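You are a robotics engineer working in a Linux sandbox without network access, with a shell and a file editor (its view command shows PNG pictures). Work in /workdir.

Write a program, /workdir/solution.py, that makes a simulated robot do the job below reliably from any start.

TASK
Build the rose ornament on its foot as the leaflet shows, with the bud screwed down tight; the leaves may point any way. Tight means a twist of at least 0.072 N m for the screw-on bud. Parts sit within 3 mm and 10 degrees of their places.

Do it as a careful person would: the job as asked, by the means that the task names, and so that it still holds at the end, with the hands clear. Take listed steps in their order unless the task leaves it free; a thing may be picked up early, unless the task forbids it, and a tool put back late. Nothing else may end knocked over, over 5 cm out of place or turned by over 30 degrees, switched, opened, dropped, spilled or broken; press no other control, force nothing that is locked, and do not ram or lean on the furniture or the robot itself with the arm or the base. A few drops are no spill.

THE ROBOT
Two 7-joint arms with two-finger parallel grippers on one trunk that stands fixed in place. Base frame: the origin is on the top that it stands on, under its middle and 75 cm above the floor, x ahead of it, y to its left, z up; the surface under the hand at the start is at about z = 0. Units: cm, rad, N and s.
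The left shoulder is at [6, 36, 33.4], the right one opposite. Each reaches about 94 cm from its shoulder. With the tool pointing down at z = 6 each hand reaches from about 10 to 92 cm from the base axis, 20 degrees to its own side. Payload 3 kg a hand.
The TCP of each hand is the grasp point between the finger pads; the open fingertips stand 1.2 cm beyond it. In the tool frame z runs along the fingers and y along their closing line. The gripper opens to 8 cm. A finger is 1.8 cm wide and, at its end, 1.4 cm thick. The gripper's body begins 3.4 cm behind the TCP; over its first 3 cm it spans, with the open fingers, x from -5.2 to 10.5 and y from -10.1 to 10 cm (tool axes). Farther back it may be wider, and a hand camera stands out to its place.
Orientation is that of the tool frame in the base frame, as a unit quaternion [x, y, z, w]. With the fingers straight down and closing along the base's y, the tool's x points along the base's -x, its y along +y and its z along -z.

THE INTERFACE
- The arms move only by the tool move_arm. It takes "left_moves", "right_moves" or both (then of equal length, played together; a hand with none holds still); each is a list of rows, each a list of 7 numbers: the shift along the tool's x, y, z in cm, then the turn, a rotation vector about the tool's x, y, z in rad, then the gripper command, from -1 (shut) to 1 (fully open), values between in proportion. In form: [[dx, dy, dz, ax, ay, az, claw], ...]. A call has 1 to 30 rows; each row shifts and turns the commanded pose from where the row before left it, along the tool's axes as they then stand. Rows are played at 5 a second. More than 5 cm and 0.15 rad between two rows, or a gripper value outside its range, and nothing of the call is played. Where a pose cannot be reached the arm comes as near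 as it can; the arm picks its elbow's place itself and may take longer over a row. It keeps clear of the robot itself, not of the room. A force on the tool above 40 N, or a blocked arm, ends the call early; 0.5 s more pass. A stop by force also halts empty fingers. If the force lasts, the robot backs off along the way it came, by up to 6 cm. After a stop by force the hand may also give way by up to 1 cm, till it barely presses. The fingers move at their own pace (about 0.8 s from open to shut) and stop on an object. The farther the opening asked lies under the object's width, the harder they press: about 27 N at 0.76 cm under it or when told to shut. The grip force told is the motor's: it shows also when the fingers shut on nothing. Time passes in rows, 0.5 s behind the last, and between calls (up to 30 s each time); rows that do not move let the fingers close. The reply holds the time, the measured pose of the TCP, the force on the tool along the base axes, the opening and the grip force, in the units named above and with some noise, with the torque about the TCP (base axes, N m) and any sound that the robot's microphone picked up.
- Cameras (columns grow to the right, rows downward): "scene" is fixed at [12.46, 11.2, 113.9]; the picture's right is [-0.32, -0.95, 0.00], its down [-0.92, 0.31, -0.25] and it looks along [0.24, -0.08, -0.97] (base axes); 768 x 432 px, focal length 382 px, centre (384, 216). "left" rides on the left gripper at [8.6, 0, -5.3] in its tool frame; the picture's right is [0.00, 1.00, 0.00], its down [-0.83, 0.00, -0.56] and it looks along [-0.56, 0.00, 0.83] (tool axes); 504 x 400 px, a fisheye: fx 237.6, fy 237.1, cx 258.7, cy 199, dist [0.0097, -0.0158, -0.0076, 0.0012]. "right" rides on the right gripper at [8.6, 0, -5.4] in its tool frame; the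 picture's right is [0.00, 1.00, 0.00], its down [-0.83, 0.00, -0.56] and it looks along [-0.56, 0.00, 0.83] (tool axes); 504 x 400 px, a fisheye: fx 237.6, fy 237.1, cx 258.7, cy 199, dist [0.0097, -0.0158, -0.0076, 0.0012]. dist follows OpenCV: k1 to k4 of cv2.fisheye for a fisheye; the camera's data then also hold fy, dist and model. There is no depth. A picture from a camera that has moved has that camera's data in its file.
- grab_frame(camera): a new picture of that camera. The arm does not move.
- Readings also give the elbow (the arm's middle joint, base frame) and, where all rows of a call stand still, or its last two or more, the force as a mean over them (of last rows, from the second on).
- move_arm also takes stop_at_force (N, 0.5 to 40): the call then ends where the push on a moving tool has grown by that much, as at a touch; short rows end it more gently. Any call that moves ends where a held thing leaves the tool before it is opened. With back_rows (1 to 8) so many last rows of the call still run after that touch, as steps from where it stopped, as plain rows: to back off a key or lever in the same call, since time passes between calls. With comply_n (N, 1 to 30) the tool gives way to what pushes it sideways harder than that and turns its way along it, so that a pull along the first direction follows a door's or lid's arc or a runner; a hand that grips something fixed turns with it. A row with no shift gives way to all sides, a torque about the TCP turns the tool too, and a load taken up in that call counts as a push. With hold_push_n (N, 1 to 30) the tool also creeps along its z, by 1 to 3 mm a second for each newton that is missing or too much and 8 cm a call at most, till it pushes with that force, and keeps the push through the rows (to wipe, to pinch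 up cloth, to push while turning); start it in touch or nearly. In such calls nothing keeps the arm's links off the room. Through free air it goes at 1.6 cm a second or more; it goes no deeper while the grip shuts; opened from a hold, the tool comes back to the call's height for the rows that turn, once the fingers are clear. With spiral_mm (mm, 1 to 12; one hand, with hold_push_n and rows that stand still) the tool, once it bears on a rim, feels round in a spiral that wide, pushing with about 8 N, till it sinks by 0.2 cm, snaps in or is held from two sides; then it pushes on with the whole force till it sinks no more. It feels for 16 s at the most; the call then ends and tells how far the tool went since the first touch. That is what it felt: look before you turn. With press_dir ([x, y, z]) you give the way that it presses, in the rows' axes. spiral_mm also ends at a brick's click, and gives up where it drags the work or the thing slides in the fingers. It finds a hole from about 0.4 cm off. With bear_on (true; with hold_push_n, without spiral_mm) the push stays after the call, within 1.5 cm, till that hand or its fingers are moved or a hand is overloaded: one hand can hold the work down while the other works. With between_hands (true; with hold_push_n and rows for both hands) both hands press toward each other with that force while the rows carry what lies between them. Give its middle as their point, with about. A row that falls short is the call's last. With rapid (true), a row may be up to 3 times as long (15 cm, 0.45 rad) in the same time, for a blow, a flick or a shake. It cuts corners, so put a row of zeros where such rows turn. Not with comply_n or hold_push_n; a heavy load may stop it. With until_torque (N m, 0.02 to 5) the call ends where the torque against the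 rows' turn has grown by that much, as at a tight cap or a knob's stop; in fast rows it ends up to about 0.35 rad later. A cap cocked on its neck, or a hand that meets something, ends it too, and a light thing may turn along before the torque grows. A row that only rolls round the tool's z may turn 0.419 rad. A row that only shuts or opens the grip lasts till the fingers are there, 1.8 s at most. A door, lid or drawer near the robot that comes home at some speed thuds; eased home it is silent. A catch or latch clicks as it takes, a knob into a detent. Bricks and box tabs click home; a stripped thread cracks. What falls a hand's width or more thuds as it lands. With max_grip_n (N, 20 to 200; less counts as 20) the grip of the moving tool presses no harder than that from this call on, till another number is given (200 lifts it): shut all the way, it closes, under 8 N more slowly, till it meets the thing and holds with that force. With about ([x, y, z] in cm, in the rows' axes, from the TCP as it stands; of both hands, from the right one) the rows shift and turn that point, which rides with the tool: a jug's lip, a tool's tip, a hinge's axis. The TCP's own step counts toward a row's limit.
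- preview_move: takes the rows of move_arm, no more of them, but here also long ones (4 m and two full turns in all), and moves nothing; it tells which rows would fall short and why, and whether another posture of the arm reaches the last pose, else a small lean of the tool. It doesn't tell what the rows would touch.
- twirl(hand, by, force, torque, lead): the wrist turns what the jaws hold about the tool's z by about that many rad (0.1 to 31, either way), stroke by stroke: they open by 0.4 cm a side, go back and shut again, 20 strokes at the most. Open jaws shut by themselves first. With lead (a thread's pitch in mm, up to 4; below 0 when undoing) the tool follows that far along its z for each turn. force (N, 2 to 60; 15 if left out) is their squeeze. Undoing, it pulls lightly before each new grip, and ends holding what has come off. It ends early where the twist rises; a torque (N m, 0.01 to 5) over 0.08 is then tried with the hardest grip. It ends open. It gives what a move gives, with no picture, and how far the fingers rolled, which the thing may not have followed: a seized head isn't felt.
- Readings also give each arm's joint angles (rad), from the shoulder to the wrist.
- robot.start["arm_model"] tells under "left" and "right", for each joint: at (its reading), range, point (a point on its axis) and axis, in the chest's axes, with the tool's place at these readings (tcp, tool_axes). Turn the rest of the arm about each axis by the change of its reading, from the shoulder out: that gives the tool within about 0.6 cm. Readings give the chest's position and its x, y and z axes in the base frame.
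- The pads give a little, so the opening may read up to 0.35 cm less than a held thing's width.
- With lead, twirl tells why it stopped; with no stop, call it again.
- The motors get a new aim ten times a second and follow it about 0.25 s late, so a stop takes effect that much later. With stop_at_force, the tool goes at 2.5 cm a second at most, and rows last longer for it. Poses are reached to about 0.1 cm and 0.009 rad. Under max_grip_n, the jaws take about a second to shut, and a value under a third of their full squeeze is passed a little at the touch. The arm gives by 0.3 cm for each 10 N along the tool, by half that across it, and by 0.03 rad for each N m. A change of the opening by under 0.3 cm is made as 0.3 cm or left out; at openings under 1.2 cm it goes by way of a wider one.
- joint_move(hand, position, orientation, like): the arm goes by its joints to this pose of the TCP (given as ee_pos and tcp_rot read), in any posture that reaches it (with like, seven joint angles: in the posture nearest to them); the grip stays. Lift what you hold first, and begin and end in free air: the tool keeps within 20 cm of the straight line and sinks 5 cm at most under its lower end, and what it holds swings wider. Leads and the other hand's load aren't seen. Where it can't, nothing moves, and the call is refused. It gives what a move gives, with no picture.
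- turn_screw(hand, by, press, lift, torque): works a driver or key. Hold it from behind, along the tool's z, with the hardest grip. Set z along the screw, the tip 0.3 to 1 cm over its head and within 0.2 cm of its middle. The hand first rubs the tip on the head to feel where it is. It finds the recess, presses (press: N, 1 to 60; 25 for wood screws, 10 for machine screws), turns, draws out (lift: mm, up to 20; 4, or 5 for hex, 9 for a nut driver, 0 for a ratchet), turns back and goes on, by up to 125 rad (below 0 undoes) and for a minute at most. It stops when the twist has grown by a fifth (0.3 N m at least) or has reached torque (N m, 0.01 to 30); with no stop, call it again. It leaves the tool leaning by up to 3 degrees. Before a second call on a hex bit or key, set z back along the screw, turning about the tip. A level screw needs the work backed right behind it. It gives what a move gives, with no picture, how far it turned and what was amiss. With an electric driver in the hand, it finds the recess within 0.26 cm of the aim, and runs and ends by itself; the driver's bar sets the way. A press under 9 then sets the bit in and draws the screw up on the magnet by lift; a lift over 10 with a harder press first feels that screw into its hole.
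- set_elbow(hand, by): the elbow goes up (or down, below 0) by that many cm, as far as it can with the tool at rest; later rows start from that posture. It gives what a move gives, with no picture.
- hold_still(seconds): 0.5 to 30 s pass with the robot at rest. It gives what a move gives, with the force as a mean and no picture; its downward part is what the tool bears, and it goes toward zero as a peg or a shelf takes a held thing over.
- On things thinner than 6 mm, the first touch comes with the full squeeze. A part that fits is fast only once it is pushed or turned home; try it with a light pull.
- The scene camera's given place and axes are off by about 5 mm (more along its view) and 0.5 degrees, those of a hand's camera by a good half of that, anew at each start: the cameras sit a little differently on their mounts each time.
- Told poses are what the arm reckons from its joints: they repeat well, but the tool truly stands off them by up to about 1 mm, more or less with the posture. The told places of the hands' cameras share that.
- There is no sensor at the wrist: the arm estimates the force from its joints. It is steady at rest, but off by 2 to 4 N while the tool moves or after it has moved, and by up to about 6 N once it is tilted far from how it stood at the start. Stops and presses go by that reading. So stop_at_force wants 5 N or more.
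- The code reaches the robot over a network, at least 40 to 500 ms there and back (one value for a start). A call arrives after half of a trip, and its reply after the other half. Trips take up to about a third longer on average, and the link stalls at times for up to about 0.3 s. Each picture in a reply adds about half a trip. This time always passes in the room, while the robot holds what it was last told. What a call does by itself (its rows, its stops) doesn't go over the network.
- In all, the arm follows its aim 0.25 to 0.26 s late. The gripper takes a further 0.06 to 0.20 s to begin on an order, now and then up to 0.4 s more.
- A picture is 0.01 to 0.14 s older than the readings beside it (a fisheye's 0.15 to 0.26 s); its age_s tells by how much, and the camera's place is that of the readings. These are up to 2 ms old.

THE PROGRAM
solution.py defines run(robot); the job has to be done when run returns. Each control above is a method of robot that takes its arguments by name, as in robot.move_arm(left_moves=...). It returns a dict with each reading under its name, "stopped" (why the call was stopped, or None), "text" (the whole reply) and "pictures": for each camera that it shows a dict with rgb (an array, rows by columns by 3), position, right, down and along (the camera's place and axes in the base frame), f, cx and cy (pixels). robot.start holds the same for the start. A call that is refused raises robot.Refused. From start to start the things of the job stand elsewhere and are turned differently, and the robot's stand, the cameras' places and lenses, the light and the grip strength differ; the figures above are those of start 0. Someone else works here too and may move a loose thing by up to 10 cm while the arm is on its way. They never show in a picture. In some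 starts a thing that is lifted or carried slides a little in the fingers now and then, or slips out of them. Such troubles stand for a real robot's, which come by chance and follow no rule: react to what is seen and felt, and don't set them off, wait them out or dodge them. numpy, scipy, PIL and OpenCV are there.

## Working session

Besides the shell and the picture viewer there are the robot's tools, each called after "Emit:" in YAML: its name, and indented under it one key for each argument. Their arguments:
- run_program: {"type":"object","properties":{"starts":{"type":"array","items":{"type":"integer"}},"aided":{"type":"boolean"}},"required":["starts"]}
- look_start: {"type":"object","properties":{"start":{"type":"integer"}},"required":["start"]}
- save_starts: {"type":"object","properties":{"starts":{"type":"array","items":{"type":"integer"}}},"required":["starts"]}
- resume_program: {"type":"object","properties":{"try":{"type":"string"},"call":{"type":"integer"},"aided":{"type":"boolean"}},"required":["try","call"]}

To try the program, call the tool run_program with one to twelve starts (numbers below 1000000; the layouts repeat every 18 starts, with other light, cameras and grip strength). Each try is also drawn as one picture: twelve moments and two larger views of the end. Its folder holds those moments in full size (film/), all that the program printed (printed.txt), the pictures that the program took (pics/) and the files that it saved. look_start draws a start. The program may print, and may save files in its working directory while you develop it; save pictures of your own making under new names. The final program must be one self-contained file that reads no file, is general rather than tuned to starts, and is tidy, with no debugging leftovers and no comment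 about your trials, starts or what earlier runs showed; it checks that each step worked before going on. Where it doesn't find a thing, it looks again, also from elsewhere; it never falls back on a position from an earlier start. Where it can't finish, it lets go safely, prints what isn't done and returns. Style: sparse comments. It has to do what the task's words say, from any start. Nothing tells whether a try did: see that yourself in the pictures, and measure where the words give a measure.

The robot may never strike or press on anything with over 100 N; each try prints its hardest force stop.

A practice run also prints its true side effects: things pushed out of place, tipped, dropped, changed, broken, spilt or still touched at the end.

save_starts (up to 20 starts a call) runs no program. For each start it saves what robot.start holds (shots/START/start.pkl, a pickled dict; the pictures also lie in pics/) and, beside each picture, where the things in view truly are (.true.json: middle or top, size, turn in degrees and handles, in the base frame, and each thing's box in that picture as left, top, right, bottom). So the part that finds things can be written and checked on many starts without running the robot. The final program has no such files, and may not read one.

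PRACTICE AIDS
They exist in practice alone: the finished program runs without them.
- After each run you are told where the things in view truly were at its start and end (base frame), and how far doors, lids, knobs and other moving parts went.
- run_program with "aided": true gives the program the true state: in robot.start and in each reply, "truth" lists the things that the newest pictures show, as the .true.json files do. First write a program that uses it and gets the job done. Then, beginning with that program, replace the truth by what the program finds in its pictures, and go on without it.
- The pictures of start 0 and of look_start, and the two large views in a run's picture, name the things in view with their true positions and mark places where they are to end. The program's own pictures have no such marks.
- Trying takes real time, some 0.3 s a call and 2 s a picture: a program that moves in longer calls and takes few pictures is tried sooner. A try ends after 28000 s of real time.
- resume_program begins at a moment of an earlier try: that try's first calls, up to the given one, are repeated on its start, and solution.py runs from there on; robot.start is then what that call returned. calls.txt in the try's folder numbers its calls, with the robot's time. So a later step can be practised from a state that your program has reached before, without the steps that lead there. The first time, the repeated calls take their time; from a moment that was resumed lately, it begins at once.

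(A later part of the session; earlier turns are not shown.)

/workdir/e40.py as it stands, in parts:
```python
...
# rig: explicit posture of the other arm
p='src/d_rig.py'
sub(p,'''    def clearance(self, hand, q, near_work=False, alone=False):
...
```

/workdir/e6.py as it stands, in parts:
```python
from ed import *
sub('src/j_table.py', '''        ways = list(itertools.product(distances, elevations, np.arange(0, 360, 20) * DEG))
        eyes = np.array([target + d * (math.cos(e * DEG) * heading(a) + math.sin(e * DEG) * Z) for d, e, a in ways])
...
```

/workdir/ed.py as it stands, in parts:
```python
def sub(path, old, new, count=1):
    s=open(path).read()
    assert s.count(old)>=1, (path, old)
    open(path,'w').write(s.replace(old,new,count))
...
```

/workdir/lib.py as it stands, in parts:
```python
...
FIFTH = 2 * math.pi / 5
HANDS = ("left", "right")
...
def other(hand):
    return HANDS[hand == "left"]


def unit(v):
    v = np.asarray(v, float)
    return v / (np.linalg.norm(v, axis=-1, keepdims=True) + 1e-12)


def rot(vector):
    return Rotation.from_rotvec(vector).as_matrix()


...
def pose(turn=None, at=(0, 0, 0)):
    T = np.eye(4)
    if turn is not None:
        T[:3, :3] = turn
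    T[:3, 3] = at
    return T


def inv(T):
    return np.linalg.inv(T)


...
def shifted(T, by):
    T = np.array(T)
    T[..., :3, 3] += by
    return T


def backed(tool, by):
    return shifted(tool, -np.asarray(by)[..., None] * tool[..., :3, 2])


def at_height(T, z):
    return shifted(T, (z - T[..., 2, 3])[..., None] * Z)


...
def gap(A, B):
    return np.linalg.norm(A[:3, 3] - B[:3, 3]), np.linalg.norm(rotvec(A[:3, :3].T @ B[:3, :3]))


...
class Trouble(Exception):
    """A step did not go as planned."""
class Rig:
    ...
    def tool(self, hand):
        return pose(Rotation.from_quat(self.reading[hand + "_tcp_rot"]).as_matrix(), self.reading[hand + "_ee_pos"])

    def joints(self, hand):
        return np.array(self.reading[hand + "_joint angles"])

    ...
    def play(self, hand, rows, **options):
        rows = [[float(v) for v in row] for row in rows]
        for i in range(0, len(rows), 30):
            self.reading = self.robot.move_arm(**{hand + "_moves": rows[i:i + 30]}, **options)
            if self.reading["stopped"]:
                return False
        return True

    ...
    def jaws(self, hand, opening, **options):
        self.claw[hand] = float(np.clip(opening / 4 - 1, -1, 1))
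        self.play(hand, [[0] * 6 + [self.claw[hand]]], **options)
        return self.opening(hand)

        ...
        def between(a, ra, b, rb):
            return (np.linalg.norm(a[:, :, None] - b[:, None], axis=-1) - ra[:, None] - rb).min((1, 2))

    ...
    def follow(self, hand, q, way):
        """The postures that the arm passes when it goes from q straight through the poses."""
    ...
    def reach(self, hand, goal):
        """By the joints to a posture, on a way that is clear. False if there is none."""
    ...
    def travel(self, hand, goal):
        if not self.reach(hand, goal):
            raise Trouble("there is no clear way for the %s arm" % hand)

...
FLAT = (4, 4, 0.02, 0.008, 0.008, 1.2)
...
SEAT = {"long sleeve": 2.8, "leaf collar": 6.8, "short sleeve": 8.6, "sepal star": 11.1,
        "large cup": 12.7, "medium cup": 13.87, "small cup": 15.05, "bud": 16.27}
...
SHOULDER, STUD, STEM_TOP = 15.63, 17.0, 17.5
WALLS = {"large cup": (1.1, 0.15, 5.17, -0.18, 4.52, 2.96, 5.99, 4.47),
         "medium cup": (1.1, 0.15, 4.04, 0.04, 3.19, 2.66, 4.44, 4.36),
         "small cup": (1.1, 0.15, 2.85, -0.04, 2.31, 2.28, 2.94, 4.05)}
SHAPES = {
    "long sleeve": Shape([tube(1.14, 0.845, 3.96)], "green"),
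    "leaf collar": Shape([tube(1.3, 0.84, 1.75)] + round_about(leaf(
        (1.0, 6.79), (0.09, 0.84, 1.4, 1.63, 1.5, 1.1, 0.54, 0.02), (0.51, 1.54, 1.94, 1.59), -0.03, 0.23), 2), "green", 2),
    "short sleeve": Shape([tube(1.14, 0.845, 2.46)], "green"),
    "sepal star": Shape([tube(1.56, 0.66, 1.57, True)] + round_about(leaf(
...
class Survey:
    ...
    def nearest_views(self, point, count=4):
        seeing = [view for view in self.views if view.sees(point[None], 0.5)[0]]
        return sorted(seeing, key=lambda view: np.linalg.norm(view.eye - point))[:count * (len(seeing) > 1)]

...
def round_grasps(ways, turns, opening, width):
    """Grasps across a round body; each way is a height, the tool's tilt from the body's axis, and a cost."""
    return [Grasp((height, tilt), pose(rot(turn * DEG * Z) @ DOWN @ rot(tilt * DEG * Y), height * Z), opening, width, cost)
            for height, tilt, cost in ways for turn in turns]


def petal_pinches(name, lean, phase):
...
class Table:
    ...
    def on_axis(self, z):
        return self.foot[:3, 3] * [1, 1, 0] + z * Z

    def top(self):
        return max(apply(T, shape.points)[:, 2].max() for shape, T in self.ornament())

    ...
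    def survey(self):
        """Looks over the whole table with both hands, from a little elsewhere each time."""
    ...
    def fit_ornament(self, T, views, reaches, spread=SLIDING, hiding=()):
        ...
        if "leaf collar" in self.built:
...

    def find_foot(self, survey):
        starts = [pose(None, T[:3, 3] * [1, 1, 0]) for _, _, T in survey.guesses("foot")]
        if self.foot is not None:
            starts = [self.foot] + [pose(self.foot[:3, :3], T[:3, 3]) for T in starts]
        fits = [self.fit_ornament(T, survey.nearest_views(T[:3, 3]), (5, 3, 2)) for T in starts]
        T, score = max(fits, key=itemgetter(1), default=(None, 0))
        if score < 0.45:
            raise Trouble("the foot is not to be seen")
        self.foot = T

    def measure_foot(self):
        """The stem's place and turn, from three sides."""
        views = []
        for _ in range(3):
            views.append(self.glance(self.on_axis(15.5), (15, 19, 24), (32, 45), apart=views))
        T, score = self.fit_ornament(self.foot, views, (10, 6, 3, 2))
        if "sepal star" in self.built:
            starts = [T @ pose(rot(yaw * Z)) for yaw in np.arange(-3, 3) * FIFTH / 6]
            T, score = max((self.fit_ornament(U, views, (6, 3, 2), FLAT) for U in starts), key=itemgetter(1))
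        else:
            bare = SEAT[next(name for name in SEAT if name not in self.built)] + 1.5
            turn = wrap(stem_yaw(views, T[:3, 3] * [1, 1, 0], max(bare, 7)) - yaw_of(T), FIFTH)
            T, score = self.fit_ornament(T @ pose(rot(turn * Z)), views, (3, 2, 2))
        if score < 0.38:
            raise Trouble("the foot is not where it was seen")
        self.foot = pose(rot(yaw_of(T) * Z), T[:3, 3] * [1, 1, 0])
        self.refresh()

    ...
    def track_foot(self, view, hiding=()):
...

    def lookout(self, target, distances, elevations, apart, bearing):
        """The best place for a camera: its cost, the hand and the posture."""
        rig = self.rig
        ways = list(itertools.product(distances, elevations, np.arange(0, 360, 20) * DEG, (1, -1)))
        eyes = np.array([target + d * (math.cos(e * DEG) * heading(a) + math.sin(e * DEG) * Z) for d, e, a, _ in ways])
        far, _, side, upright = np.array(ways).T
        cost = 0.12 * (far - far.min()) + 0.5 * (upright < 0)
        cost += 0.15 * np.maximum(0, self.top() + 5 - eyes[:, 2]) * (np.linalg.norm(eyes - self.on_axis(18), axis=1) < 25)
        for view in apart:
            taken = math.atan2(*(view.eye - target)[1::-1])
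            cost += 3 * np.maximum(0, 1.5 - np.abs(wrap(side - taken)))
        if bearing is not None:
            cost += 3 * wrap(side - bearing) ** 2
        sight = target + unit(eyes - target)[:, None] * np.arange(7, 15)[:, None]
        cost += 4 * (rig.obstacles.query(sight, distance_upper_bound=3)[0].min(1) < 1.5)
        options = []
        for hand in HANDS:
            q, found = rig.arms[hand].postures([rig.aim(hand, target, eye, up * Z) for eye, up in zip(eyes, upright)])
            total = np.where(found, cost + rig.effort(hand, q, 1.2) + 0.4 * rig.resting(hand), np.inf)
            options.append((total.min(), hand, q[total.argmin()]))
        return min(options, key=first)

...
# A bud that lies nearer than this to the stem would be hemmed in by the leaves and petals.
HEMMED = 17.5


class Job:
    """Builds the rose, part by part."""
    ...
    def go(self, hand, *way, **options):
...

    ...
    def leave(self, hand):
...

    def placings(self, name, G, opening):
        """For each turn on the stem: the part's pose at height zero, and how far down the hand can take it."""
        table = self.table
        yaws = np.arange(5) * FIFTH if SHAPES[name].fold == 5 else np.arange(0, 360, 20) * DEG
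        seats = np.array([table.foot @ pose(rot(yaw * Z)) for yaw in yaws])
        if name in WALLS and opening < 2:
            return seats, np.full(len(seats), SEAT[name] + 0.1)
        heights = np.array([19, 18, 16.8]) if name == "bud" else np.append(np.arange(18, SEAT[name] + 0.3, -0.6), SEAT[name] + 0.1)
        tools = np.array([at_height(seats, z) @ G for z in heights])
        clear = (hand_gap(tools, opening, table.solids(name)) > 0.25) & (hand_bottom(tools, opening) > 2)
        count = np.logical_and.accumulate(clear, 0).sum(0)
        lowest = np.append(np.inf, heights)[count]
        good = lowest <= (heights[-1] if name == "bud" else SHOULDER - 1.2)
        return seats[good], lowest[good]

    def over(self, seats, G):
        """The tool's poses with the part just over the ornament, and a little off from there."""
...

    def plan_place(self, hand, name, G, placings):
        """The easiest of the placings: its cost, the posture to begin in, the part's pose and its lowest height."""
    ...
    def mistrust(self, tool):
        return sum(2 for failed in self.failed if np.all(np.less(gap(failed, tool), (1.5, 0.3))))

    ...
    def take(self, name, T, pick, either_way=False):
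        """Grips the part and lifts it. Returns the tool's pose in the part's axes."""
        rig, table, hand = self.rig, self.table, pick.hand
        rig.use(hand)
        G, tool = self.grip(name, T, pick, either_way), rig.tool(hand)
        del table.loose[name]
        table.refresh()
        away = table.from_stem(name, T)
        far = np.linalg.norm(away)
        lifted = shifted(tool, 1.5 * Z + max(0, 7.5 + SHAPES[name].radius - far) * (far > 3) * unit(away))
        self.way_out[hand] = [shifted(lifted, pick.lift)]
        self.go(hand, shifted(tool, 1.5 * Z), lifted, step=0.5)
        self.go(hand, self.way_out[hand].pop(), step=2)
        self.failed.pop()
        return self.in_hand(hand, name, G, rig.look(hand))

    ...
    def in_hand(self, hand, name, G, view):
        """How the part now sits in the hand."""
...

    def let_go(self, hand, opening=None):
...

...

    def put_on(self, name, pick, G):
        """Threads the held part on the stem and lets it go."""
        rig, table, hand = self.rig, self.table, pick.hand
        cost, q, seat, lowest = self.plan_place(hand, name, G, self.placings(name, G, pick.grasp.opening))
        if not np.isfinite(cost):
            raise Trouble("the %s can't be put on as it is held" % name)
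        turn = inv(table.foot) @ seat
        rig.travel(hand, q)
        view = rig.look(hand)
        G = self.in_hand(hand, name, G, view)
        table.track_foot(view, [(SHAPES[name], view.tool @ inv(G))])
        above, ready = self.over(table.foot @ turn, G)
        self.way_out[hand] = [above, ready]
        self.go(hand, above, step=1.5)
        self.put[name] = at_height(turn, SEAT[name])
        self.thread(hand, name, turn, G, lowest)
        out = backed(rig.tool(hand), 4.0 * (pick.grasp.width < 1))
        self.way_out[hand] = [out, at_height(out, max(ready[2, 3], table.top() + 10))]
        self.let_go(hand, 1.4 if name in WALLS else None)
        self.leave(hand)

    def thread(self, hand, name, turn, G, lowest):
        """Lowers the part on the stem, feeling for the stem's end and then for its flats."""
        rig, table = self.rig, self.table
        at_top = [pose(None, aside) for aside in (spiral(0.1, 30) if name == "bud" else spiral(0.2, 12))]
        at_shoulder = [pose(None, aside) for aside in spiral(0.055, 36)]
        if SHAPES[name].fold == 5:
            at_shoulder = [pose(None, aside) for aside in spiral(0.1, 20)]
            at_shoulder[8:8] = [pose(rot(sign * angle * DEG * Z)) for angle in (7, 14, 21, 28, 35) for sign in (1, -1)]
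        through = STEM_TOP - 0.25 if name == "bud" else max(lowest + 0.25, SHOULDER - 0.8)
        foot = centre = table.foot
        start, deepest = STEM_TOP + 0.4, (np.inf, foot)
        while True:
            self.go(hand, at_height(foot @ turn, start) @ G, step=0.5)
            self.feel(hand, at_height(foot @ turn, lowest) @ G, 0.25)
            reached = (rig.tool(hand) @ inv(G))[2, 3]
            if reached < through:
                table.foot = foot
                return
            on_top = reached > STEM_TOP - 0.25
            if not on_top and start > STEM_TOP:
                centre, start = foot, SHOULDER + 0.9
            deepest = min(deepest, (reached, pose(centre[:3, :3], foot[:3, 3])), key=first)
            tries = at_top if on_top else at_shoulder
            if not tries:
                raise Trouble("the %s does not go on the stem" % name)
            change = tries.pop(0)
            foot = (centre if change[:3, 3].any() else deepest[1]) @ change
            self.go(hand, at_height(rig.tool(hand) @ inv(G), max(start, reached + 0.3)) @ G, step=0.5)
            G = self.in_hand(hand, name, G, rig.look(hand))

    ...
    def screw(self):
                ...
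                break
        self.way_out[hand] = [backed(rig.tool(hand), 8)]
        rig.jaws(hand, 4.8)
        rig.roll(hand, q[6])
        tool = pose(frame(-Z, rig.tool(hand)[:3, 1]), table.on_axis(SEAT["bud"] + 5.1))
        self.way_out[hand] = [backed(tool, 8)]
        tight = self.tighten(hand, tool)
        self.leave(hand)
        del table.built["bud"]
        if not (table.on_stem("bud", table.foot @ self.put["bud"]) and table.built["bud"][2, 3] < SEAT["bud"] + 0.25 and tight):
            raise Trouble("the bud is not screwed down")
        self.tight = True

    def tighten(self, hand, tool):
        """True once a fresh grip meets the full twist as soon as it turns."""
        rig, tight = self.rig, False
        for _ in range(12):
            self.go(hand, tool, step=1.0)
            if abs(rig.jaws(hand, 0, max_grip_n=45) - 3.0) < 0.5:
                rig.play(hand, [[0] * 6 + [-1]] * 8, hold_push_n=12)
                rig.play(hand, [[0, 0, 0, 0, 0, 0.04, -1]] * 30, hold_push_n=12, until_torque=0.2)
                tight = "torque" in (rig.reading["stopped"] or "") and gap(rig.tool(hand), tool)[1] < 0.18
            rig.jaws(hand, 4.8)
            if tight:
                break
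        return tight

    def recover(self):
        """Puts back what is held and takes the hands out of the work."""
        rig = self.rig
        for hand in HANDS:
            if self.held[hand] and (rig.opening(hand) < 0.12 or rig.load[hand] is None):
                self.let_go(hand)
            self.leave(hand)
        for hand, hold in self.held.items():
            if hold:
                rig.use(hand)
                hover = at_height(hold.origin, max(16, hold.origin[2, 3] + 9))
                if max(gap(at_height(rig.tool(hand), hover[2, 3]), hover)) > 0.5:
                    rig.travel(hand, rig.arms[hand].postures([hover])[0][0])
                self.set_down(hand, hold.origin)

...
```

```bash
cd /workdir && cat src/h_survey.py src/i_grasp.py; cat x_dev.py; sed -n 165,190p src/k_job.py
```

```text
CELL = 0.4


def lying_ways(name):
    """The ways in which a part may rest on the table: for each, how usual it is and its turns about the vertical."""
    fold = SHAPES[name].fold
    about_axis = np.arange(0, 2 * math.pi / fold, (24 if name in WALLS else 12) * DEG) if fold else [0.0]
    round_table = np.arange(0, 2 * math.pi if fold else math.pi, 18 * DEG)
    ways = [(0.0, 0, about_axis)]
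    if name in WALLS:
        ways += [(0.1, 65, round_table), (0.1, 180, about_axis)]
    elif name == "leaf collar":
        ways += [(0.02, 90, round_table), (0.06, 180, about_axis)]
    elif name == "sepal star":
        ways += [(0.06, 180, about_axis)]
    elif name != "foot":
        ways += [(0.0, 90, round_table)]
    return [(odd, [rot(yaw * Z) @ rot(tilt * DEG * X) for yaw in yaws]) for odd, tilt, yaws in ways]


def middle_of(name, T):
    return apply(T, [SHAPES[name].middle])[0]


def best_rest(name, T, views, reaches, hiding=()):
    """Settles a part from each of the turns about the vertical that look alike from afar."""
    shape, lying = SHAPES[name], abs(T[2, 2]) < 0.7
    yaws = (-24, 0, 24) if name in WALLS else (0, 45, 90, 135) if lying and name == "short sleeve" else (0,)
    starts = [nudged(T, shape.middle, np.array([0, 0, 0, 0, 0, yaw * DEG])) for yaw in yaws]
    return max((settle(shape, start, views, reaches, hiding) for start in starts), key=first)


class Survey:
    """What a set of views from above tells about the things on the table."""

    def __init__(self, views):
        self.views = views
        self.cells = lattice((-4, 74), (-70, 70), (0.2, 7.4), CELL)
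        colours = ("green", "pink", "white", "wood")
        votes = np.zeros(self.cells.shape[:3] + (4,), np.float32)
        for view in views:
            masks = np.stack([view.mask(colour) for colour in colours], -1) * view.open_pixels()[..., None]
            votes += sample(masks, view.project(self.cells))
        doubt = votes.sum(-1) * 0.25 + votes[..., 3] * 1.5 + 0.25
        self.hull = {colour: votes[..., i] / (0.75 * votes[..., i] + doubt) for i, colour in enumerate(colours[:3])}

    def guesses(self, name):
        """Poses in which the part would fill cells of its colour and have none round it."""
        shape = SHAPES[name]
        hull = np.pad(self.hull[KINDS.get(shape.colour, shape.colour)], ((22, 22), (22, 22), (0, 16)))
        near = np.argwhere(ndimage.maximum_filter(hull.max(2), 3) > 0.55)
        near = near[((near >= 22) & (near < np.array(hull.shape[:2]) - 22)).all(1)]
        if not len(near):
            return []
        strides = np.array([hull.shape[1] * hull.shape[2], hull.shape[2], 1])
        around = lattice((-8.4, 8.5), (-8.4, 8.5), (0, 0.1), CELL).reshape(-1, 3)
        found = []
        for odd, turns in lying_ways(name):
            scores, poses = [], []
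            for turn in turns:
                T = pose(turn, -turn @ shape.middle)
                T[2, 3] += 0.6 * (name != "foot") - apply(T, shape.cloud)[:, 2].min()
                cloud = apply(T, shape.cloud)
                apart, nearest = cKDTree(cloud[:, :2]).query(around[:, :2])
                ring = (around + cloud[nearest] * Z)[(apart > 0.7) & (apart < 1.2)]
                means = []
                for points in (cloud, ring):
                    points = points[::1 + len(points) // 70]
                    offsets = np.round((points - 0.2 * Z) / CELL).astype(int) @ strides
                    means.append(hull.ravel()[(near @ strides[:2])[:, None] + offsets].mean(1))
                scores.append(means[0] - means[1] - odd)
                poses.append(T)
            scores, places = np.array(scores), self.cells[near[:, 0] - 22, near[:, 1] - 22, 0] * [1, 1, 0]
            for _ in range(7):
                i, k = np.unravel_index(scores.argmax(), scores.shape)
                found.append((scores[i, k], odd, shifted(poses[i], places[k])))
                scores[:, np.linalg.norm(places - places[k], axis=1) < 3] = -1
        top = max(score for score, _, _ in found)
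        return [guess for guess in found if guess[0] > max(0.3, top - 0.25)]

    def nearest_views(self, point, count=4):
        seeing = [view for view in self.views if view.sees(point[None], 0.5)[0]]
        return sorted(seeing, key=lambda view: np.linalg.norm(view.eye - point))[:count * (len(seeing) > 1)]

    def find(self, names, hiding, refuted):
        """For each named part that is seen, the poses that it may have there, the likeliest first."""
        ranked, places, ways = [], [], {}
        for i, name in enumerate(names):
            for _, odd, T in self.guesses(name):
                score, T = best_rest(name, T, self.nearest_views(middle_of(name, T)), (5, 3, 2, 2), hiding)
                doubts = sum(n == name and np.linalg.norm(place - middle_of(name, T)) < 1.5 for n, place in refuted)
                ranked.append((score - odd / 2 - 0.1 * doubts, i, middle_of(name, T), odd, T))
        merits = np.zeros((len(names), len(ranked)))
        for score, i, middle, odd, T in sorted(ranked, key=first, reverse=True):
            k = next((k for k, place in enumerate(places) if np.linalg.norm(place - middle) < 2.2), len(places))
            places += [middle] * (k == len(places))
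            merits[i, k] = max(merits[i, k], score - 0.56)
            ways.setdefault((i, k), []).append((odd, T))
        return {names[i]: ways[i, k] for i, k in zip(*linear_sum_assignment(-merits)) if merits[i, k] > 0}

    def uneven(self):
        """Places where the table's top is not plain: the edges of boards, and whatever lies there."""
        places = lattice((20, 68), (-58, 59), (0.4, 0.5), 1.0)[:, :, 0]
        flat = places.reshape(-1, 3)
        seen = np.ma.masked_array([sample(tints(view.rgb) - view.table_tint, view.project(flat)) for view in self.views])
        seen[~np.array([view.sees(flat, 0.5) for view in self.views])] = np.ma.masked
        tint = np.ma.median(seen, 0).filled(9).reshape(places.shape[:2] + (2,))
        return places[(ndimage.morphological_gradient(tint, (3, 3, 1)).max(-1) > 0.06) | (tint[..., 0] > 8)]

    def clutter(self, known):
        """Points in whatever stands on the table, apart from the known points."""
        cells = lattice((-6, 84), (-78, 78), (1.5, 34), 1.0)
        free, hidden = np.zeros((2,) + cells.shape[:3], np.float32)
        for view in self.views:
            grey = np.log(view.smooth.sum(-1) + 60)
            plain = cv2.morphologyEx(grey, cv2.MORPH_GRADIENT, np.ones((3, 3))) < 0.15
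            table = cv2.erode((plain & (view.mask("wood") > 0.5)).astype(np.float32), np.ones((5, 5)))
            depth = view.depth_of(known)
            shown = depth * cv2.dilate(view.mask("pink") + view.mask("green"), np.ones((7, 7))).round().clip(0, 1)
            maps = np.stack([table, depth == 0, shown], -1) * view.open_pixels()[..., None]
            table, uncovered, shown = np.moveaxis(sample(maps, view.project(cells)), -1, 0)
            free += table + (np.linalg.norm(cells - view.eye, axis=-1) < shown - 1)
            hidden += uncovered
        unexplained = (hidden > 1.5) | (cKDTree(known).query(cells, distance_upper_bound=4)[0] > 4)
        filled = (free < 0.5) & unexplained
        return cells[ndimage.binary_dilation(np.logical_and.accumulate(filled, axis=2), iterations=2, mask=filled)]


DOWN = np.diag([-1.0, 1, -1])
# The hand behind its fingers, as boxes in the tool's axes: palm, the box on its back, camera, bracket and wrist.
HAND = np.array([[[-2.1, -10.3, -7], [2.1, 10.3, -3.6]], [[-3.1, -10.2, -12], [3.1, 10.2, -6]],
                 [[-5.4, -2, -8.5], [-2, 2, -4.5]], [[7.2, -1.9, -8.4], [11.1, 1.9, -4.8]],
                 [[2, -1, -10], [8, 1, -6.3]], [[-6, -9, -16], [6, 9, -11]], [[-5, -5, -26], [5, 5, -13]]])
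ROUNDING = np.array([0.1, 0.1, 0.1, 0.1, 1.1, 2, 0.2, 1, 0.5, 2, 4], np.float32)

# The tool's pose in the part's axes, the opening before, the reading when shut, how much speaks against it,
# and how the part's axes change as it is taken.
Grasp = namedtuple("Grasp", "kind tool opening width cost sweep", defaults=[np.eye(4)])


def hand_gaps(tool, opening, points):
    """The gaps between the hand and those of the points that are near it."""
    low, high = np.concatenate([finger_boxes(opening)[::2], HAND]).transpose(1, 0, 2)[..., None].astype(np.float32)
    local = ((points - tool[:3, 3]) @ tool[:3, :3]).astype(np.float32)
    local[:, 1] = np.abs(local[:, 1])
    local = local[((local > (-9, -1, -27)) & (local < (14, 13.5, 4))).all(1)].T
    outside = np.maximum(np.maximum(low - local, local - high) + ROUNDING[:, None, None], 0)
    return (np.sqrt((outside ** 2).sum(1)) - ROUNDING[:, None]).min(0)


def hand_gap(tools, opening, points):
    """The least gap between the hand at each of the poses and the points."""
    return np.reshape([hand_gaps(tool, opening, points).min(initial=3) for tool in tools.reshape(-1, 4, 4)], tools.shape[:-2])


def crowding(tools, opening, solids, clutter):
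    """What speaks against the hand passing the poses. Clutter is seen too large, so its rim may be entered."""
    room, inside = 3, 0
    for tool in tools:
        room = hand_gaps(tool, opening, solids).min(initial=room)
        if room < 0.2 or (inside := max(inside, np.maximum(0, 0.5 - hand_gaps(tool, opening, clutter)).sum())) > 25:
            return np.inf
    return max(0, 1.5 - room) ** 2 + 0.1 * (3 - room) ** 2 + math.sqrt(inside)


def hand_points(opening):
    boxes = np.concatenate([finger_boxes(opening), HAND])
    return np.concatenate([np.stack(np.meshgrid(*np.linspace(*box, 12).T), -1).reshape(-1, 3) for box in boxes])


def hand_bottom(tools, opening):
    boxes = np.concatenate([finger_boxes(opening), HAND])
    up = tools[..., None, 2, :3]
    return tools[..., 2, 3] + np.minimum(boxes[:, 0] * up, boxes[:, 1] * up).sum(-1).min(-1)


def round_grasps(ways, turns, opening, width):
    """Grasps across a round body; each way is a height, the tool's tilt from the body's axis, and a cost."""
    return [Grasp((height, tilt), pose(rot(turn * DEG * Z) @ DOWN @ rot(tilt * DEG * Y), height * Z), opening, width, cost)
            for height, tilt, cost in ways for turn in turns]


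def petal_pinches(name, lean, phase):
    (radius, height), _ = wall(WALLS[name], 0.88)
    z = np.array([-math.sin(lean * DEG), 0, -math.cos(lean * DEG)])
    grasps = []
    for side, (swing, back, cost) in itertools.product((1, -1), ((0, 0.7, 0), (18, 0.85, 1), (-18, 0.85, 1))):
        tool = pose(frame(z, side * X) @ rot(swing * DEG * Y), (radius, 0, height) - back * z)
        grasps += [Grasp((side, swing), pose(rot((phase + k * FIFTH) * Z)) @ tool, 1.7, 0.45, cost) for k in range(5)]
    return grasps


def blade_pinches():
    """Grasps from the edge on one of the collar's leaves."""
    grasps = []
    for edge, side, turn, swing in itertools.product((1, -1), (1, -1), (0, math.pi), (0, 50)):
        z = heading(edge * (90 + swing) * DEG)
        tool = pose(frame(z, side * np.array([-0.06, 0, 1])), (4.4, 0, 1.76) - 0.3 * z * [0, 1, 0])
        grasps.append(Grasp((edge, side, swing), pose(rot(turn * Z)) @ tool, 2.2, 0.25, 1 + swing / 50))
    return grasps


def sepal_pairs():
    """Grasps across two neighbouring sepals, whose outer edges run side by side."""
    grasps = []
    for side, tilt, k in itertools.product((1, -1), (0, 22, -22), range(5)):
        tool = pose(frame(-Z, side * Y) @ rot(tilt * DEG * Y), (2.55, 0, 1.12))
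        grasps.append(Grasp((side, tilt), pose(rot(k * FIFTH * Z)) @ backed(tool, 0.7 if tilt else 0.4), 6.2, 4.6, abs(tilt) / 60))
    return grasps


def sweeps(name, T, count=40000):
    """Rough grasps of a round part at T, askew and off its middle, which the jaws set right. The plainest come first."""
    shape, width, lying = SHAPES[name], GRASPS[name][0].width, abs(T[2, 2]) < 0.7
    middle, axis = middle_of(name, T), T[:3, 2]
    skew, roll, pitch, along, aside = np.random.default_rng(0).uniform(-1, 1, (5, count)) * np.array(
        [[0.6 if lying else math.pi], [0.25 if lying else 0.42], [1.1], [lying * (shape.middle[2] - 0.9)], [1.5]])
    yaw = math.atan2(axis[1], axis[0]) + skew + math.pi * np.arange(count)
    turns = rot(yaw[:, None] * Z) @ DOWN @ rot(roll[:, None] * X) @ rot(pitch[:, None] * Y)
    needed = width + 0.8 + 2 * abs(turns[:, :, 1] @ axis)
    aside = np.clip(aside, -1, 1) * (8 - needed) / 2
    costs = 1 + 0.4 * abs(aside) * (1 + abs(along)) + 0.2 * along ** 2 + 2 * abs(roll) + 1.5 * lying * abs(skew)
    for i in costs.argsort():
        y = turns[i, :, 1]
        by = aside[i] * unit(y * [1, 1, 0])
        tool = pose(turns[i], middle + by + along[i] * axis + (not lying) * (shape.middle[2] - 0.4) * Z)
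        swept = pose(frame(axis - (axis @ y) * y, T[:3, 1]), middle + by) @ pose(None, -shape.middle)
        yield Grasp("sweep", inv(T) @ tool, min(needed[i] + 2 * abs(aside[i]) + 0.4, 8), width, costs[i], inv(T) @ swept)


def touches(count=30000):
    """Poses of the open hand with the lowest corner of one fingertip at the origin. The most upright come first."""
    rng = np.random.default_rng(0)
    yaw, roll, pitch = rng.uniform((0, 0.17, 0.2), (math.pi, 1.1, 0.85), (count, 3)).T * rng.choice((1, -1), (3, count))
    turns = rot(yaw[:, None] * Z) @ DOWN @ rot(roll[:, None] * X) @ rot(pitch[:, None] * Y)
    turns = turns[turns[:, 2, 2].argsort()]
    corners = 1.2 * Z - [0.9, 5.45, 0] * np.sign(turns[:, 2])
    return np.array([pose(turn, -turn @ corner) for turn, corner in zip(turns, corners) if turn[2, 2] < -0.43])


ROUND = range(0, 360, 15)
GRASPS = {
    "long sleeve": round_grasps([(3.1, 0, 0.3), (3.0, 25, 0.2), (3.0, 38, 0.1), (2.9, 50, 0), (2.6, 70, 0), (2.4, 90, 0),
                                 (3.0, -25, 0.4), (2.6, -50, 0.4)], ROUND, 3.8, 2.2)
    + round_grasps([(3.85, 58, 0.8), (3.95, -39, 0.8)], range(0, 360, 6), 3.4, 2.2),
    "leaf collar": round_grasps([(1.5, 0, 0.1), (1.6, 25, 0.1), (2.1, 42, 0.6), (1.6, -25, 0.3)], (0, 180), 4.0, 2.45)
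    + round_grasps([(1.6, 0, 0.3), (1.9, 25, 0.5), (2.0, 45, 0.6), (1.9, -25, 0.6)], (-15, 15, 165, 195), 4.0, 2.45)
    + round_grasps([(1.8, 0, 0.9), (2.1, 25, 1), (2.0, 45, 1), (2.1, -25, 1)], (-28, 28, 152, 208), 3.8, 2.45)
    + round_grasps([(0.2, 180, 0.2), (0.1, 155, 0)], (-15, 0, 15, 165, 180, 195), 4.0, 2.45)
    + blade_pinches(),
    "short sleeve": round_grasps([(2.0, 0, 0.1), (1.9, 25, 0.1), (2.0, 38, 0.1), (1.9, 50, 0.1), (1.5, 70, 0), (1.3, 90, 0),
                                  (1.9, -25, 0.3), (1.5, -50, 0.4)], ROUND, 3.8, 2.2)
    + round_grasps([(2.4, 58, 0.7), (2.4, -33, 0.7)], range(0, 360, 6), 3.4, 2.2),
    "sepal star": sepal_pairs() + round_grasps([(-0.45, 180, 0), (-0.55, 155, 0.5)], ROUND, 4.6, 3.0),
    "large cup": petal_pinches("large cup", 31, 0),
    "medium cup": petal_pinches("medium cup", 22, FIFTH / 2) + round_grasps([(0.8, 180, 0), (0.6, 155, 0.5)], ROUND, 8.0, 7.2),
    "small cup": petal_pinches("small cup", 12, 0) + round_grasps([(1.2, 180, 0), (1.0, 155, 0.3)], ROUND, 7.2, 5.2),
    "bud": round_grasps([(4.6, 0, 0), (4.6, 25, 0), (4.2, 50, 0), (4.2, 60, 0.1), (4.5, 70, 0), (4.6, -25, 0),
                         (4.6, -45, 0.5), (3.2, 90, 0), (3.2, -90, 0), (3.2, -70, 0.2), (2.8, 110, 0.2), (2.4, 130, 0.5),
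                         (1.4, 180, 0.5)], ROUND, 5.0, 3.1)
    + [Grasp("ends", pose(frame(-heading(turn * DEG), side * Z), 3.14 * Z), 7.8, 6.15, 0.8)
       for turn in (0, 25, -25, 50, -50) for side in (1, -1)],
}


def plain_grasps(name):
    """A part's grasps; a sleeve may be taken end for end."""
    flip = pose(rot(math.pi * X), 2 * SHAPES[name].middle)
    return GRASPS[name] + [grasp._replace(tool=flip @ grasp.tool, sweep=flip) for grasp in GRASPS[name] if "sleeve" in name]


# ---- development harness (not part of the solution) ----
import sys, time, pickle, traceback
np.set_printoptions(precision=2, suppress=True, linewidth=220)
TRUE = {'ornament foot':'foot','long stem sleeve':'long sleeve','leaf collar':'leaf collar','short stem sleeve':'short sleeve','sepal star':'sepal star','large petal cup':'large cup','medium petal cup':'medium cup','small petal cup':'small cup','screw-on bud':'bud'}
DEV = dict(views=[], truth={}, fits=[], clock=0)
_run = run
def _callers(n=2, skip=2):
    f = sys._getframe(skip); out = []
    while f and len(out) < n:
        if not f.f_code.co_name.startswith(('<', '_')): out.append(f.f_code.co_name)
        f = f.f_back
    return '<'.join(out)
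def _name(shape): return next(n for n, s in SHAPES.items() if s is shape)
def _err(name, T):
    t = DEV['truth'].get(name)
    if t is None: return ''
    sh = SHAPES[name]; c = middle_of(name, T)
    if name == 'foot': c = T[:3, 3] + 8.7 * Z
    c0 = np.array(t['centre'], float)
    if sh.fold == 5:
        R = rot(t['yaw'] * DEG * Z); p = apply(T, sh.points) @ R; c = R @ ((p.min(0) + p.max(0)) / 2) if t['tilt'] < 3 else c
    s = 'err %s tilt %.0f/%s' % (c - c0, math.degrees(angle_between(T[:3, 2], Z)), t['tilt'])
    if sh.fold == 5 or name == 'foot': s += ' dyaw %.0f' % wrap(math.degrees(math.atan2(T[1, 0], T[0, 0])) - t['yaw'] - 18, 72)
    return s
def _wrap_fit(fn, score_first):
    def g(shape, T, views, *a, **k):
        r = fn(shape, T, views, *a, **k)
        U, sc = r[::-1] if score_first else r
        who = _callers(3)
        if not who.startswith('judged') and 'find<' not in who and not who.endswith('find'):
            name = _name(shape)
            ids = [next((i for i, v in enumerate(DEV['views']) if v['view'] is w), -1) for w in views]
            DEV['fits'].append((who, name, U, ids, sc))
            d = gap(T, U)
            print('   fit#%d %s %s v%s %.2f moved %.2f/%.1f %s' % (len(DEV['fits']) - 1, who.rsplit('<', 1)[0], name, ids, sc, d[0], math.degrees(d[1]), _err(name, U)))
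        return r
    return g
fit = _wrap_fit(fit, False); settle = _wrap_fit(settle, True)
class Spy:
    def __init__(s, robot): s._r = robot; s.start = robot.start; s.Refused = robot.Refused; s.n = 0
    def __getattr__(s, k):
        f = getattr(s._r, k)
        def g(**a):
            s.n += 1
            try: r = f(**a)
            except s.Refused as e:
                print('  REFUSED', k, _callers(4), e, a.get('hand'), np.array(a.get('like', 0)), np.array(a.get('position', 0))); raise
            DEV['clock'] = r.get('clock', 0); DEV['calls'] = s.n
            if k == 'grab_frame' or r.get('truth'):
                for t in r.get('truth') or []:
                    if t['name'] in TRUE: DEV['truth'][TRUE[t['name']]] = t
            h = s.h = a.get('hand') or ('left' if 'left_moves' in a else 'right' if 'right_moves' in a else getattr(s, 'h', 'left'))
            extra = [l for l in r['text'].split('\n') if l.startswith(('sound', 'heard', 'fingers')) or 'sound' in l or 'thud' in l]
            if r.get('stopped') or extra or _callers(1) in ('tighten',) or 'drag' in _callers(4) or 'hand_over' in _callers(6) or (k == 'move_arm' and 'max_grip_n' in a) or 'until_torque' in a:
                print('  call %d %s %s %s F%s M%s w%s %s %s' % (s.n, k, _callers(4), np.array(r.get(h + '_ee_pos', 0)), r.get(h + '_wrist_force'), r.get(h + '_moment'), r.get(h + '_grip_width'), (r.get('stopped') or '')[:110], extra))
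            return r
        return g
_look = Rig.look
def look(self, hand):
    v = _look(self, hand); DEV['views'].append(dict(view=v, hand=hand, who=_callers(3), truth=dict(DEV['truth'])))
    for d in DEV['views'][:-16]: d['view'].smooth = d['view']._masks = None
    return v
Rig.look = look
def _trace(cls, name, show=lambda r: ''):
    f = getattr(cls, name)
    def g(self, *a, **k):
        print('%s %s  t=%.0f call %s cpu %.0f' % (name, [x for x in a if isinstance(x, str)], DEV['clock'], DEV.get('calls'), time.process_time()))
        r = f(self, *a, **k)
        if show(r): print('  ->', show(r))
        return r
    g.__name__ = '_' + name; g.__code__ = g.__code__.replace(co_name='_g')
    setattr(cls, name, g)
_trace(Job, 'add'); _trace(Job, 'shift'); _trace(Job, 'plan_shift', lambda p: p and '%s %s rest %s axis %s' % (p[0].hand, p[0].grasp.kind, p[2][:3, 3], p[2][:3, 2])); _trace(Job, 'screw'); _trace(Job, 'recover'); _trace(Table, 'survey')
_trace(Job, 'thread'); _trace(Job, 'plan_handover', lambda p: 'q %s taker %s %s' % (p[0], p[1].grasp.kind, p[1].posture)); _trace(Job, 'plan_drag', lambda p: '%s by %s lift %s q %s' % (p.hand, p.grasp.kind, p.lift, p.posture))
_take = Job.take
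def take(self, name, T, p, **k):
    print('take %s: %s kind %s sweep %.1f/%.2f lift %s q %s' % (name, p.hand, p.grasp.kind, *gap(p.grasp.sweep, np.eye(4)), p.lift, p.posture)); return _take(self, name, T, p, **k)
take.__code__ = take.__code__.replace(co_name='_t'); Job.take = take
_recover = Job.recover
DEV['states'] = []
def _rec(self):
    DEV['states'].append(pickle.dumps(dict(table={k: v for k, v in self.table.__dict__.items() if k != 'rig'}, reading={k: v for k, v in self.rig.reading.items() if k.startswith(HANDS)}, failed=self.failed, put=self.put, held={h: x and tuple(x) for h, x in self.held.items()}, load=self.rig.load, camera=self.rig.camera, tint=self.rig.table_tint, calls=DEV.get('calls'))))
    if len(DEV['states']) > MAXT + 1: raise RuntimeError('too many troubles')
    return _recover(self)
Job.recover = _rec
MAXT = 7
def run(robot):
    sys.stdout = open('log.txt', 'w', buffering=1)
    try:
        _run(Spy(robot))
    except Exception:
        traceback.print_exc(file=sys.stdout)
    print('END t=%.0f cpu %.0f' % (DEV['clock'], time.process_time()), {n: (t['centre'], t['yaw'], t['tilt'], t['foot_top_z'][0]) for n, t in DEV['truth'].items()})
    V = [dict(d, view={k: x for k, x in d['view'].__dict__.items() if k not in ('smooth', '_masks')}) for d in DEV['views']]
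    pickle.dump((V, DEV['fits']), open('dev.pkl', 'wb')); pickle.dump(DEV['states'], open('states.pkl', 'wb'))
        return picks[0][1]

    def plan_pick(self, name, T):
        """The easiest grasp with which the part can also be put on the stem, after its cost."""
        nominal = {grasp.kind: grasp for grasp in GRASPS[name]}
        placings, costs, best = {}, {}, (np.inf, None)
        picks = self.pickings(name, T, plain_grasps(name))
        for cost, pick in picks:
            if cost >= min(best[0], picks[0][0] + CRAMPED):
                break
            grasp = nominal[pick.grasp.kind]
            if grasp.kind not in placings:
                placings[grasp.kind] = self.placings(name, grasp.tool, grasp.opening)
            key = pick.hand, grasp.kind
            if key not in costs:
                costs[key] = self.plan_place(pick.hand, name, grasp.tool, placings[grasp.kind])[0]
            if cost + costs[key] < best[0]:
                best = cost + costs[key], pick
        return best

    def plan_shift(self, name, T):
        """A grasp, and the posture and pose in which it lays the part down where it is easy to take."""
        rig, table, shape = self.rig, self.table, SHAPES[name]
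        picks = self.pickings(name, T, plain_grasps(name))
        if shape.fold == 0 and (not picks or picks[0][0] > CRAMPED):
            picks += self.pickings(name, T, sweeps(name, T), 80)
```

```bash
cd /workdir && cp -r src src_042 && cat > /tmp/e.py <<'EOF'
import sys; sys.path.insert(0,'/workdir')
from ed import *
K='src/k_job.py'; T='src/j_table.py'; G='src/i_grasp.py'
sub(G,'def petal_pinches(name, lean, phase):','def petal_pinches(name, lean, phase, shy):')
sub(G,'((0, 0.7, 0), (18, 0.85, 1), (-18, 0.85, 1))','((0, shy, 0), (18, 0.85, 1), (-18, 0.85, 1))')
sub(G,'petal_pinches("large cup", 31, 0)','petal_pinches("large cup", 31, 0, 0.7)')
sub(G,'''    "medium cup": petal_pinches("medium cup", 22, FIFTH / 2) + round_grasps(''','''    "medium cup": petal_pinches("medium cup", 22, FIFTH / 2, 0.7)
    + round_grasps(''')
sub(G,'petal_pinches("small cup", 12, 0)','petal_pinches("small cup", 12, 0, 0.85)')
sub(K,'return seats, np.full(len(seats), SEAT[name] + 0.1)','return seats, np.full(len(seats), min(SEAT[name] + 0.6, SHOULDER - 0.48))')
s=open(K).read()
s=s.replace('        self.failed.pop()\n','').replace('for failed in self.failed if np.all(np.less(gap(failed, tool)','for tried in self.tried if np.all(np.less(gap(tried, tool)').replace('self.failed','self.tried')
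open(K,'w').write(s)
between(K,'    def put_on(','    def thread(','''    def sight(self, hand, name, G):
        """Looks at the held part and at the foot, from aside if the one hides the other. Returns how the part is held."""
        rig, table, ready = self.rig, self.table, self.rig.tool(hand)
        aside = 6 * unit(np.cross(Z, (ready @ rig.camera[hand])[:3, 3] - table.on_axis(0)))
        tools = np.array([ready, shifted(ready, 2 * Z + aside), shifted(ready, 2 * Z - aside)])
        for k, q in enumerate(rig.follow(hand, np.tile(rig.joints(hand), (3, 1)), [tools])[0][:, 0]):
            if k == 0 or rig.reach(hand, q):
                view = rig.look(hand)
                G = self.in_hand(hand, name, G, view)
                with suppress(Trouble):
                    table.track_foot(view, [(SHAPES[name], view.tool @ inv(G))])
                    return G
        raise Trouble("the foot has been moved")

    def put_on(self, name, pick, G):
        """Threads the held part on the stem and lets it go."""
        rig, table, hand = self.rig, self.table, pick.hand
        cost, q, seat, lowest = self.plan_place(hand, name, G, self.placings(name, G, pick.grasp.opening))
        if not np.isfinite(cost):
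            raise Trouble("the %s can't be put on as it is held" % name)
        turn = inv(table.foot) @ seat
        self.put[name] = at_height(turn, SEAT[name])
        rig.travel(hand, q)
        G = self.sight(hand, name, G)
        above, ready = self.over(table.foot @ turn, G)
        self.way_out[hand] = [above, ready]
        self.go(hand, ready, above, step=1.5)
        self.thread(hand, name, turn, G, lowest)
        if name in WALLS:
            # A finger that opened between two cups' petals would wedge there.
            self.go(hand, shifted(rig.tool(hand), 0.25 * Z))
        out = backed(rig.tool(hand), 4.0 * (pick.grasp.width < 1))
        self.way_out[hand] = [out, at_height(out, max(ready[2, 3], table.top() + 10))]
        self.let_go(hand, 1.4 if name in WALLS else None)
        self.leave(hand)

''')
sub(K,'''        for _ in range(7):
            rig.reading = rig.robot.twirl(hand=hand, by=14,''','''        for _ in range(3):
            rig.reading = rig.robot.twirl(hand=hand, by=THREAD / 3,''')
sub(K,'HEMMED = 17.5\n','HEMMED = 17.5\n# The bud runs free for this many radians; the rest is turned with the foot pressed down, or the foot would turn too.\nTHREAD = 34.5\n')
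sub(K,'''        del table.built["bud"]
''','''        table.measure_foot()
        del table.built["bud"]
''')
between(K,'    def tighten(','    def recover(','''    def tighten(self, hand, tool):
        """True once two fresh grips in a row meet the full twist as soon as they turn."""
        rig, met = self.rig, 0
        for _ in range(16):
            self.go(hand, tool, step=1.0)
            if abs(rig.jaws(hand, 0, max_grip_n=45) - 3.0) > 0.5:
                break
            rig.play(hand, [[0] * 6 + [-1]] * 8, hold_push_n=12)
            rig.play(hand, [[0, 0, 0, 0, 0, 0.04, -1]] * 30, hold_push_n=12, until_torque=0.2)
            met = (met + 1) * ("torque" in (rig.reading["stopped"] or "") and gap(rig.tool(hand), tool)[1] < 0.18)
            if met == 2:
                break
            rig.jaws(hand, 4.8)
        rig.jaws(hand, 4.8)
        return met == 2

''')
sub(K,'''        rig = self.rig
        for hand in HANDS:
            if self.held[hand] and''','''        rig = self.rig
        rig.pause()
        for hand in HANDS:
            if self.held[hand] and''')
sub('src/d_rig.py','''    def look(self, hand):
        self.reading = self.robot.hold_still(seconds=0.5)
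''','''    def pause(self):
        self.reading = self.robot.hold_still(seconds=0.5)

    def look(self, hand):
        self.pause()
''')
sub(T,'''    def find_foot(self, survey):''','''    def turnings(self, T):
        """The ornament's pose with the turns that its sepals and petals could tell apart."""
        return [T @ pose(rot(yaw * Z)) for yaw in np.arange(-3, 3) * FIFTH / 6] if "sepal star" in self.built else [T]

    def find_foot(self, survey):''')
sub(T,'''fits = [self.fit_ornament(T, survey.nearest_views(T[:3, 3]), (5, 3, 2)) for T in starts]''','''fits = [self.fit_ornament(U, survey.nearest_views(T[:3, 3]), (5, 3, 2)) for T in starts for U in self.turnings(T)]''')
sub(T,'''            starts = [T @ pose(rot(yaw * Z)) for yaw in np.arange(-3, 3) * FIFTH / 6]
            T, score = max((self.fit_ornament(U, views, (6, 3, 2), FLAT) for U in starts), key=itemgetter(1))''','''            T, score = max((self.fit_ornament(U, views, (6, 3, 2), FLAT) for U in self.turnings(T)), key=itemgetter(1))''')
EOF
python3 /tmp/e.py && sed -i 's/self\.failed/self.tried/g' x_dev.py && grep -n "failed" rb.py t*.py x_*.py | head; cat ed.py; ./mk.sh; cat lib.py x_dev.py > solution.py; python3 -c "import solution"; grep -n "def sight" -A45 src/k_job.py | head -60; grep -h "twirl" runs/04[01]*/log.txt | cut -c1-260 | head -20
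```

```text
rb.py:40:    job.failed,job.put,job.rig.load=s['failed'],s['put'],s['load']
t52.py:7:t.loose[name]=[(0,T)]; t.refresh(); job.failed=[]
t56.py:7:t.loose[name]=[(0,T)]; t.refresh(); job.failed=[]
t57.py:6:t.loose[name]=[(0,T)]; t.refresh(); job.failed=[]
t58.py:7:t.loose[name]=[(0,T)]; t.refresh(); job.failed=[]
t59.py:17:t.loose[name]=[(0,T)]; t.refresh(); job.failed=[]
t61.py:8:t.loose[name]=[(0,T)]; t.refresh(); job.failed=[]
t62.py:6:t.loose[name]=[(0,T)]; t.refresh(); job.failed=[]
t65.py:7:t.loose[name]=[(0,T)]; t.refresh(); job.failed=[]
x_dev.py:84:    DEV['states'].append(pickle.dumps(dict(table={k: v for k, v in self.table.__dict__.items() if k != 'rig'}, reading={k: v for k, v in self.rig.reading.items() if k.startswith(HANDS)}, failed=self.tried, put=self.put, held={h: x and tuple(x) for h, x in self.held.items()}, load=self.rig.load, camera=self.rig.camera, tint=self.rig.table_tint, calls=DEV.get('calls'))))
def sub(path, old, new, count=1):
    s=open(path).read()
    assert s.count(old)>=1, (path, old)
    open(path,'w').write(s.replace(old,new,count))
def between(path, a, b, new):
    s=open(path).read(); i=s.index(a); j=s.index(b,i) if b else len(s)
    open(path,'w').write(s[:i]+new+s[j:])
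355:    def sight(self, hand, name, G):
356-        """Looks at the held part and at the foot, from aside if the one hides the other. Returns how the part is held."""
357-        rig, table, ready = self.rig, self.table, self.rig.tool(hand)
358-        aside = 6 * unit(np.cross(Z, (ready @ rig.camera[hand])[:3, 3] - table.on_axis(0)))
359-        tools = np.array([ready, shifted(ready, 2 * Z + aside), shifted(ready, 2 * Z - aside)])
360-        for k, q in enumerate(rig.follow(hand, np.tile(rig.joints(hand), (3, 1)), [tools])[0][:, 0]):
361-            if k == 0 or rig.reach(hand, q):
362-                view = rig.look(hand)
363-                G = self.in_hand(hand, name, G, view)
364-                with suppress(Trouble):
365-                    table.track_foot(view, [(SHAPES[name], view.tool @ inv(G))])
366-                    return G
367-        raise Trouble("the foot has been moved")
368-
369-    def put_on(self, name, pick, G):
370-        """Threads the held part on the stem and lets it go."""
371-        rig, table, hand = self.rig, self.table, pick.hand
372-        cost, q, seat, lowest = self.plan_place(hand, name, G, self.placings(name, G, pick.grasp.opening))
373-        if not np.isfinite(cost):
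374-            raise Trouble("the %s can't be put on as it is held" % name)
375-        turn = inv(table.foot) @ seat
376-        self.put[name] = at_height(turn, SEAT[name])
377-        rig.travel(hand, q)
378-        G = self.sight(hand, name, G)
379-        above, ready = self.over(table.foot @ turn, G)
380-        self.way_out[hand] = [above, ready]
381-        self.go(hand, ready, above, step=1.5)
382-        self.thread(hand, name, turn, G, lowest)
383-        if name in WALLS:
384-            # A finger that opened between two cups' petals would wedge there.
385-            self.go(hand, shifted(rig.tool(hand), 0.25 * Z))
386-        out = backed(rig.tool(hand), 4.0 * (pick.grasp.width < 1))
387-        self.way_out[hand] = [out, at_height(out, max(ready[2, 3], table.top() + 10))]
388-        self.let_go(hand, 1.4 if name in WALLS else None)
389-        self.leave(hand)
390-
391-    def thread(self, hand, name, turn, G, lowest):
392-        """Lowers the part on the stem, feeling for the stem's end and then for its flats."""
393-        rig, table = self.rig, self.table
394-        at_top = [pose(None, aside) for aside in (spiral(0.1, 30) if name == "bud" else spiral(0.2, 12))]
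395-        at_shoulder = [pose(None, aside) for aside in spiral(0.055, 36)]
396-        if SHAPES[name].fold == 5:
397-            at_shoulder = [pose(None, aside) for aside in spiral(0.1, 20)]
398-            at_shoulder[8:8] = [pose(rot(sign * angle * DEG * Z)) for angle in (7, 14, 21, 28, 35) for sign in (1, -1)]
399-        through = STEM_TOP - 0.25 if name == "bud" else max(lowest + 0.25, SHOULDER - 0.8)
400-        foot = centre = table.foot
  call 528 twirl screw<step<run<run [23.65 -1.79 21.76] F[-2.2, 1.4, -2.0] M[-0.15, -0.17, -0.13] w4.78  ['fingers rolled: 13.998']
  call 529 twirl screw<step<run<run [23.65 -1.78 21.43] F[-0.7, 1.8, 0.3] M[-0.24, -0.01, -0.15] w4.78  ['fingers rolled: 13.456']
  call 530 twirl screw<step<run<run [23.49 -1.85 21.06] F[-0.3, 0.7, -0.7] M[-0.07, -0.01, -0.22] w4.78 the twist at the wrist rose to the torque asked for ['fingers rolled: 10.385']
  call 420 twirl screw<step<run<run [21.58  0.08 21.86] F[-0.4, -0.9, 1.8] M[0.12, 0.03, 0.1] w4.75  ['fingers rolled: 10.647']
  call 421 twirl screw<step<run<run [21.64  0.11 21.61] F[-0.3, -1.1, 0.0] M[-0.03, -0.1, 0.17] w4.75  ['fingers rolled: 12.566']
  call 422 twirl screw<step<run<run [21.64  0.09 21.33] F[1.9, -0.2, -0.6] M[0.0, 0.21, 0.1] w4.75  ['fingers rolled: 13.998']
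  call 423 twirl screw<step<run<run [21.65  0.09 21.32] F[1.8, -0.9, -0.6] M[0.11, 0.16, 0.06] w4.75 the twist at the wrist rose to the torque asked for ['fingers rolled: 0.192']
  call 557 twirl screw<step<run<run [29.94  0.13 21.75] F[0.0, 1.7, -0.2] M[-0.25, -0.15, -0.1] w4.74  ['fingers rolled: 13.998']
  call 558 twirl screw<step<run<run [29.96  0.08 21.52] F[0.9, 3.0, -1.1] M[-0.37, -0.02, -0.31] w4.77  ['fingers rolled: 9.39']
  call 559 twirl screw<step<run<run [29.85  0.02 21.21] F[0.5, 1.9, 0.4] M[-0.25, -0.05, -0.2] w4.74  ['fingers rolled: 13.998']
  call 560 twirl screw<step<run<run [29.84  0.03 21.19] F[0.9, 3.2, -1.0] M[-0.35, 0.01, -0.25] w4.74 the twist at the wrist rose to the torque asked for ['fingers rolled: 0.035']
  call 459 twirl screw<step<run<run [25.23 -0.69 21.65] F[-0.5, 0.9, -2.0] M[-0.1, -0.1, 0.02] w4.71  ['fingers rolled: 13.998']
  call 460 twirl screw<step<run<run [25.16 -0.65 21.33] F[0.0, 0.2, -0.4] M[-0.04, -0.06, -0.1] w4.71  ['fingers rolled: 13.806']
  call 461 twirl screw<step<run<run [25.1  -0.77 21.22] F[-0.3, -0.2, -0.9] M[-0.01, -0.11, -0.06] w4.71  ['fingers rolled: 5.219']
  call 462 twirl screw<step<run<run [25.17 -0.7  21.11] F[-0.5, 0.9, -2.4] M[-0.05, -0.02, -0.06] w4.71 the twist at the wrist rose to the torque asked for ['fingers rolled: 4.398']
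  call 455 twirl screw<step<run<run [29.21 -0.37 21.57] F[-1.1, 2.3, -0.9] M[-0.31, -0.09, 0.1] w4.73  ['fingers rolled: 12.043']
  call 456 twirl screw<step<run<run [29.23 -0.31 21.3 ] F[0.4, 2.0, -1.3] M[-0.22, 0.04, 0.07] w4.72  ['fingers rolled: 10.472']
  call 457 twirl screw<step<run<run [29.25 -0.38 20.99] F[0.0, 1.7, -1.3] M[-0.13, -0.13, 0.09] w4.72  ['fingers rolled: 13.998']
  call 458 twirl screw<step<run<run [29.21 -0.4  20.92] F[0.9, 1.2, -1.9] M[-0.07, 0.01, 0.11] w4.63 the twist at the wrist rose to the torque asked for ['fingers rolled: 1.152']
  call 447 twirl screw<step<run<run [29.34  1.16 21.54] F[1.3, -0.8, 0.8] M[0.01, 0.32, 0.28] w4.61  ['fingers rolled: 13.998']
```

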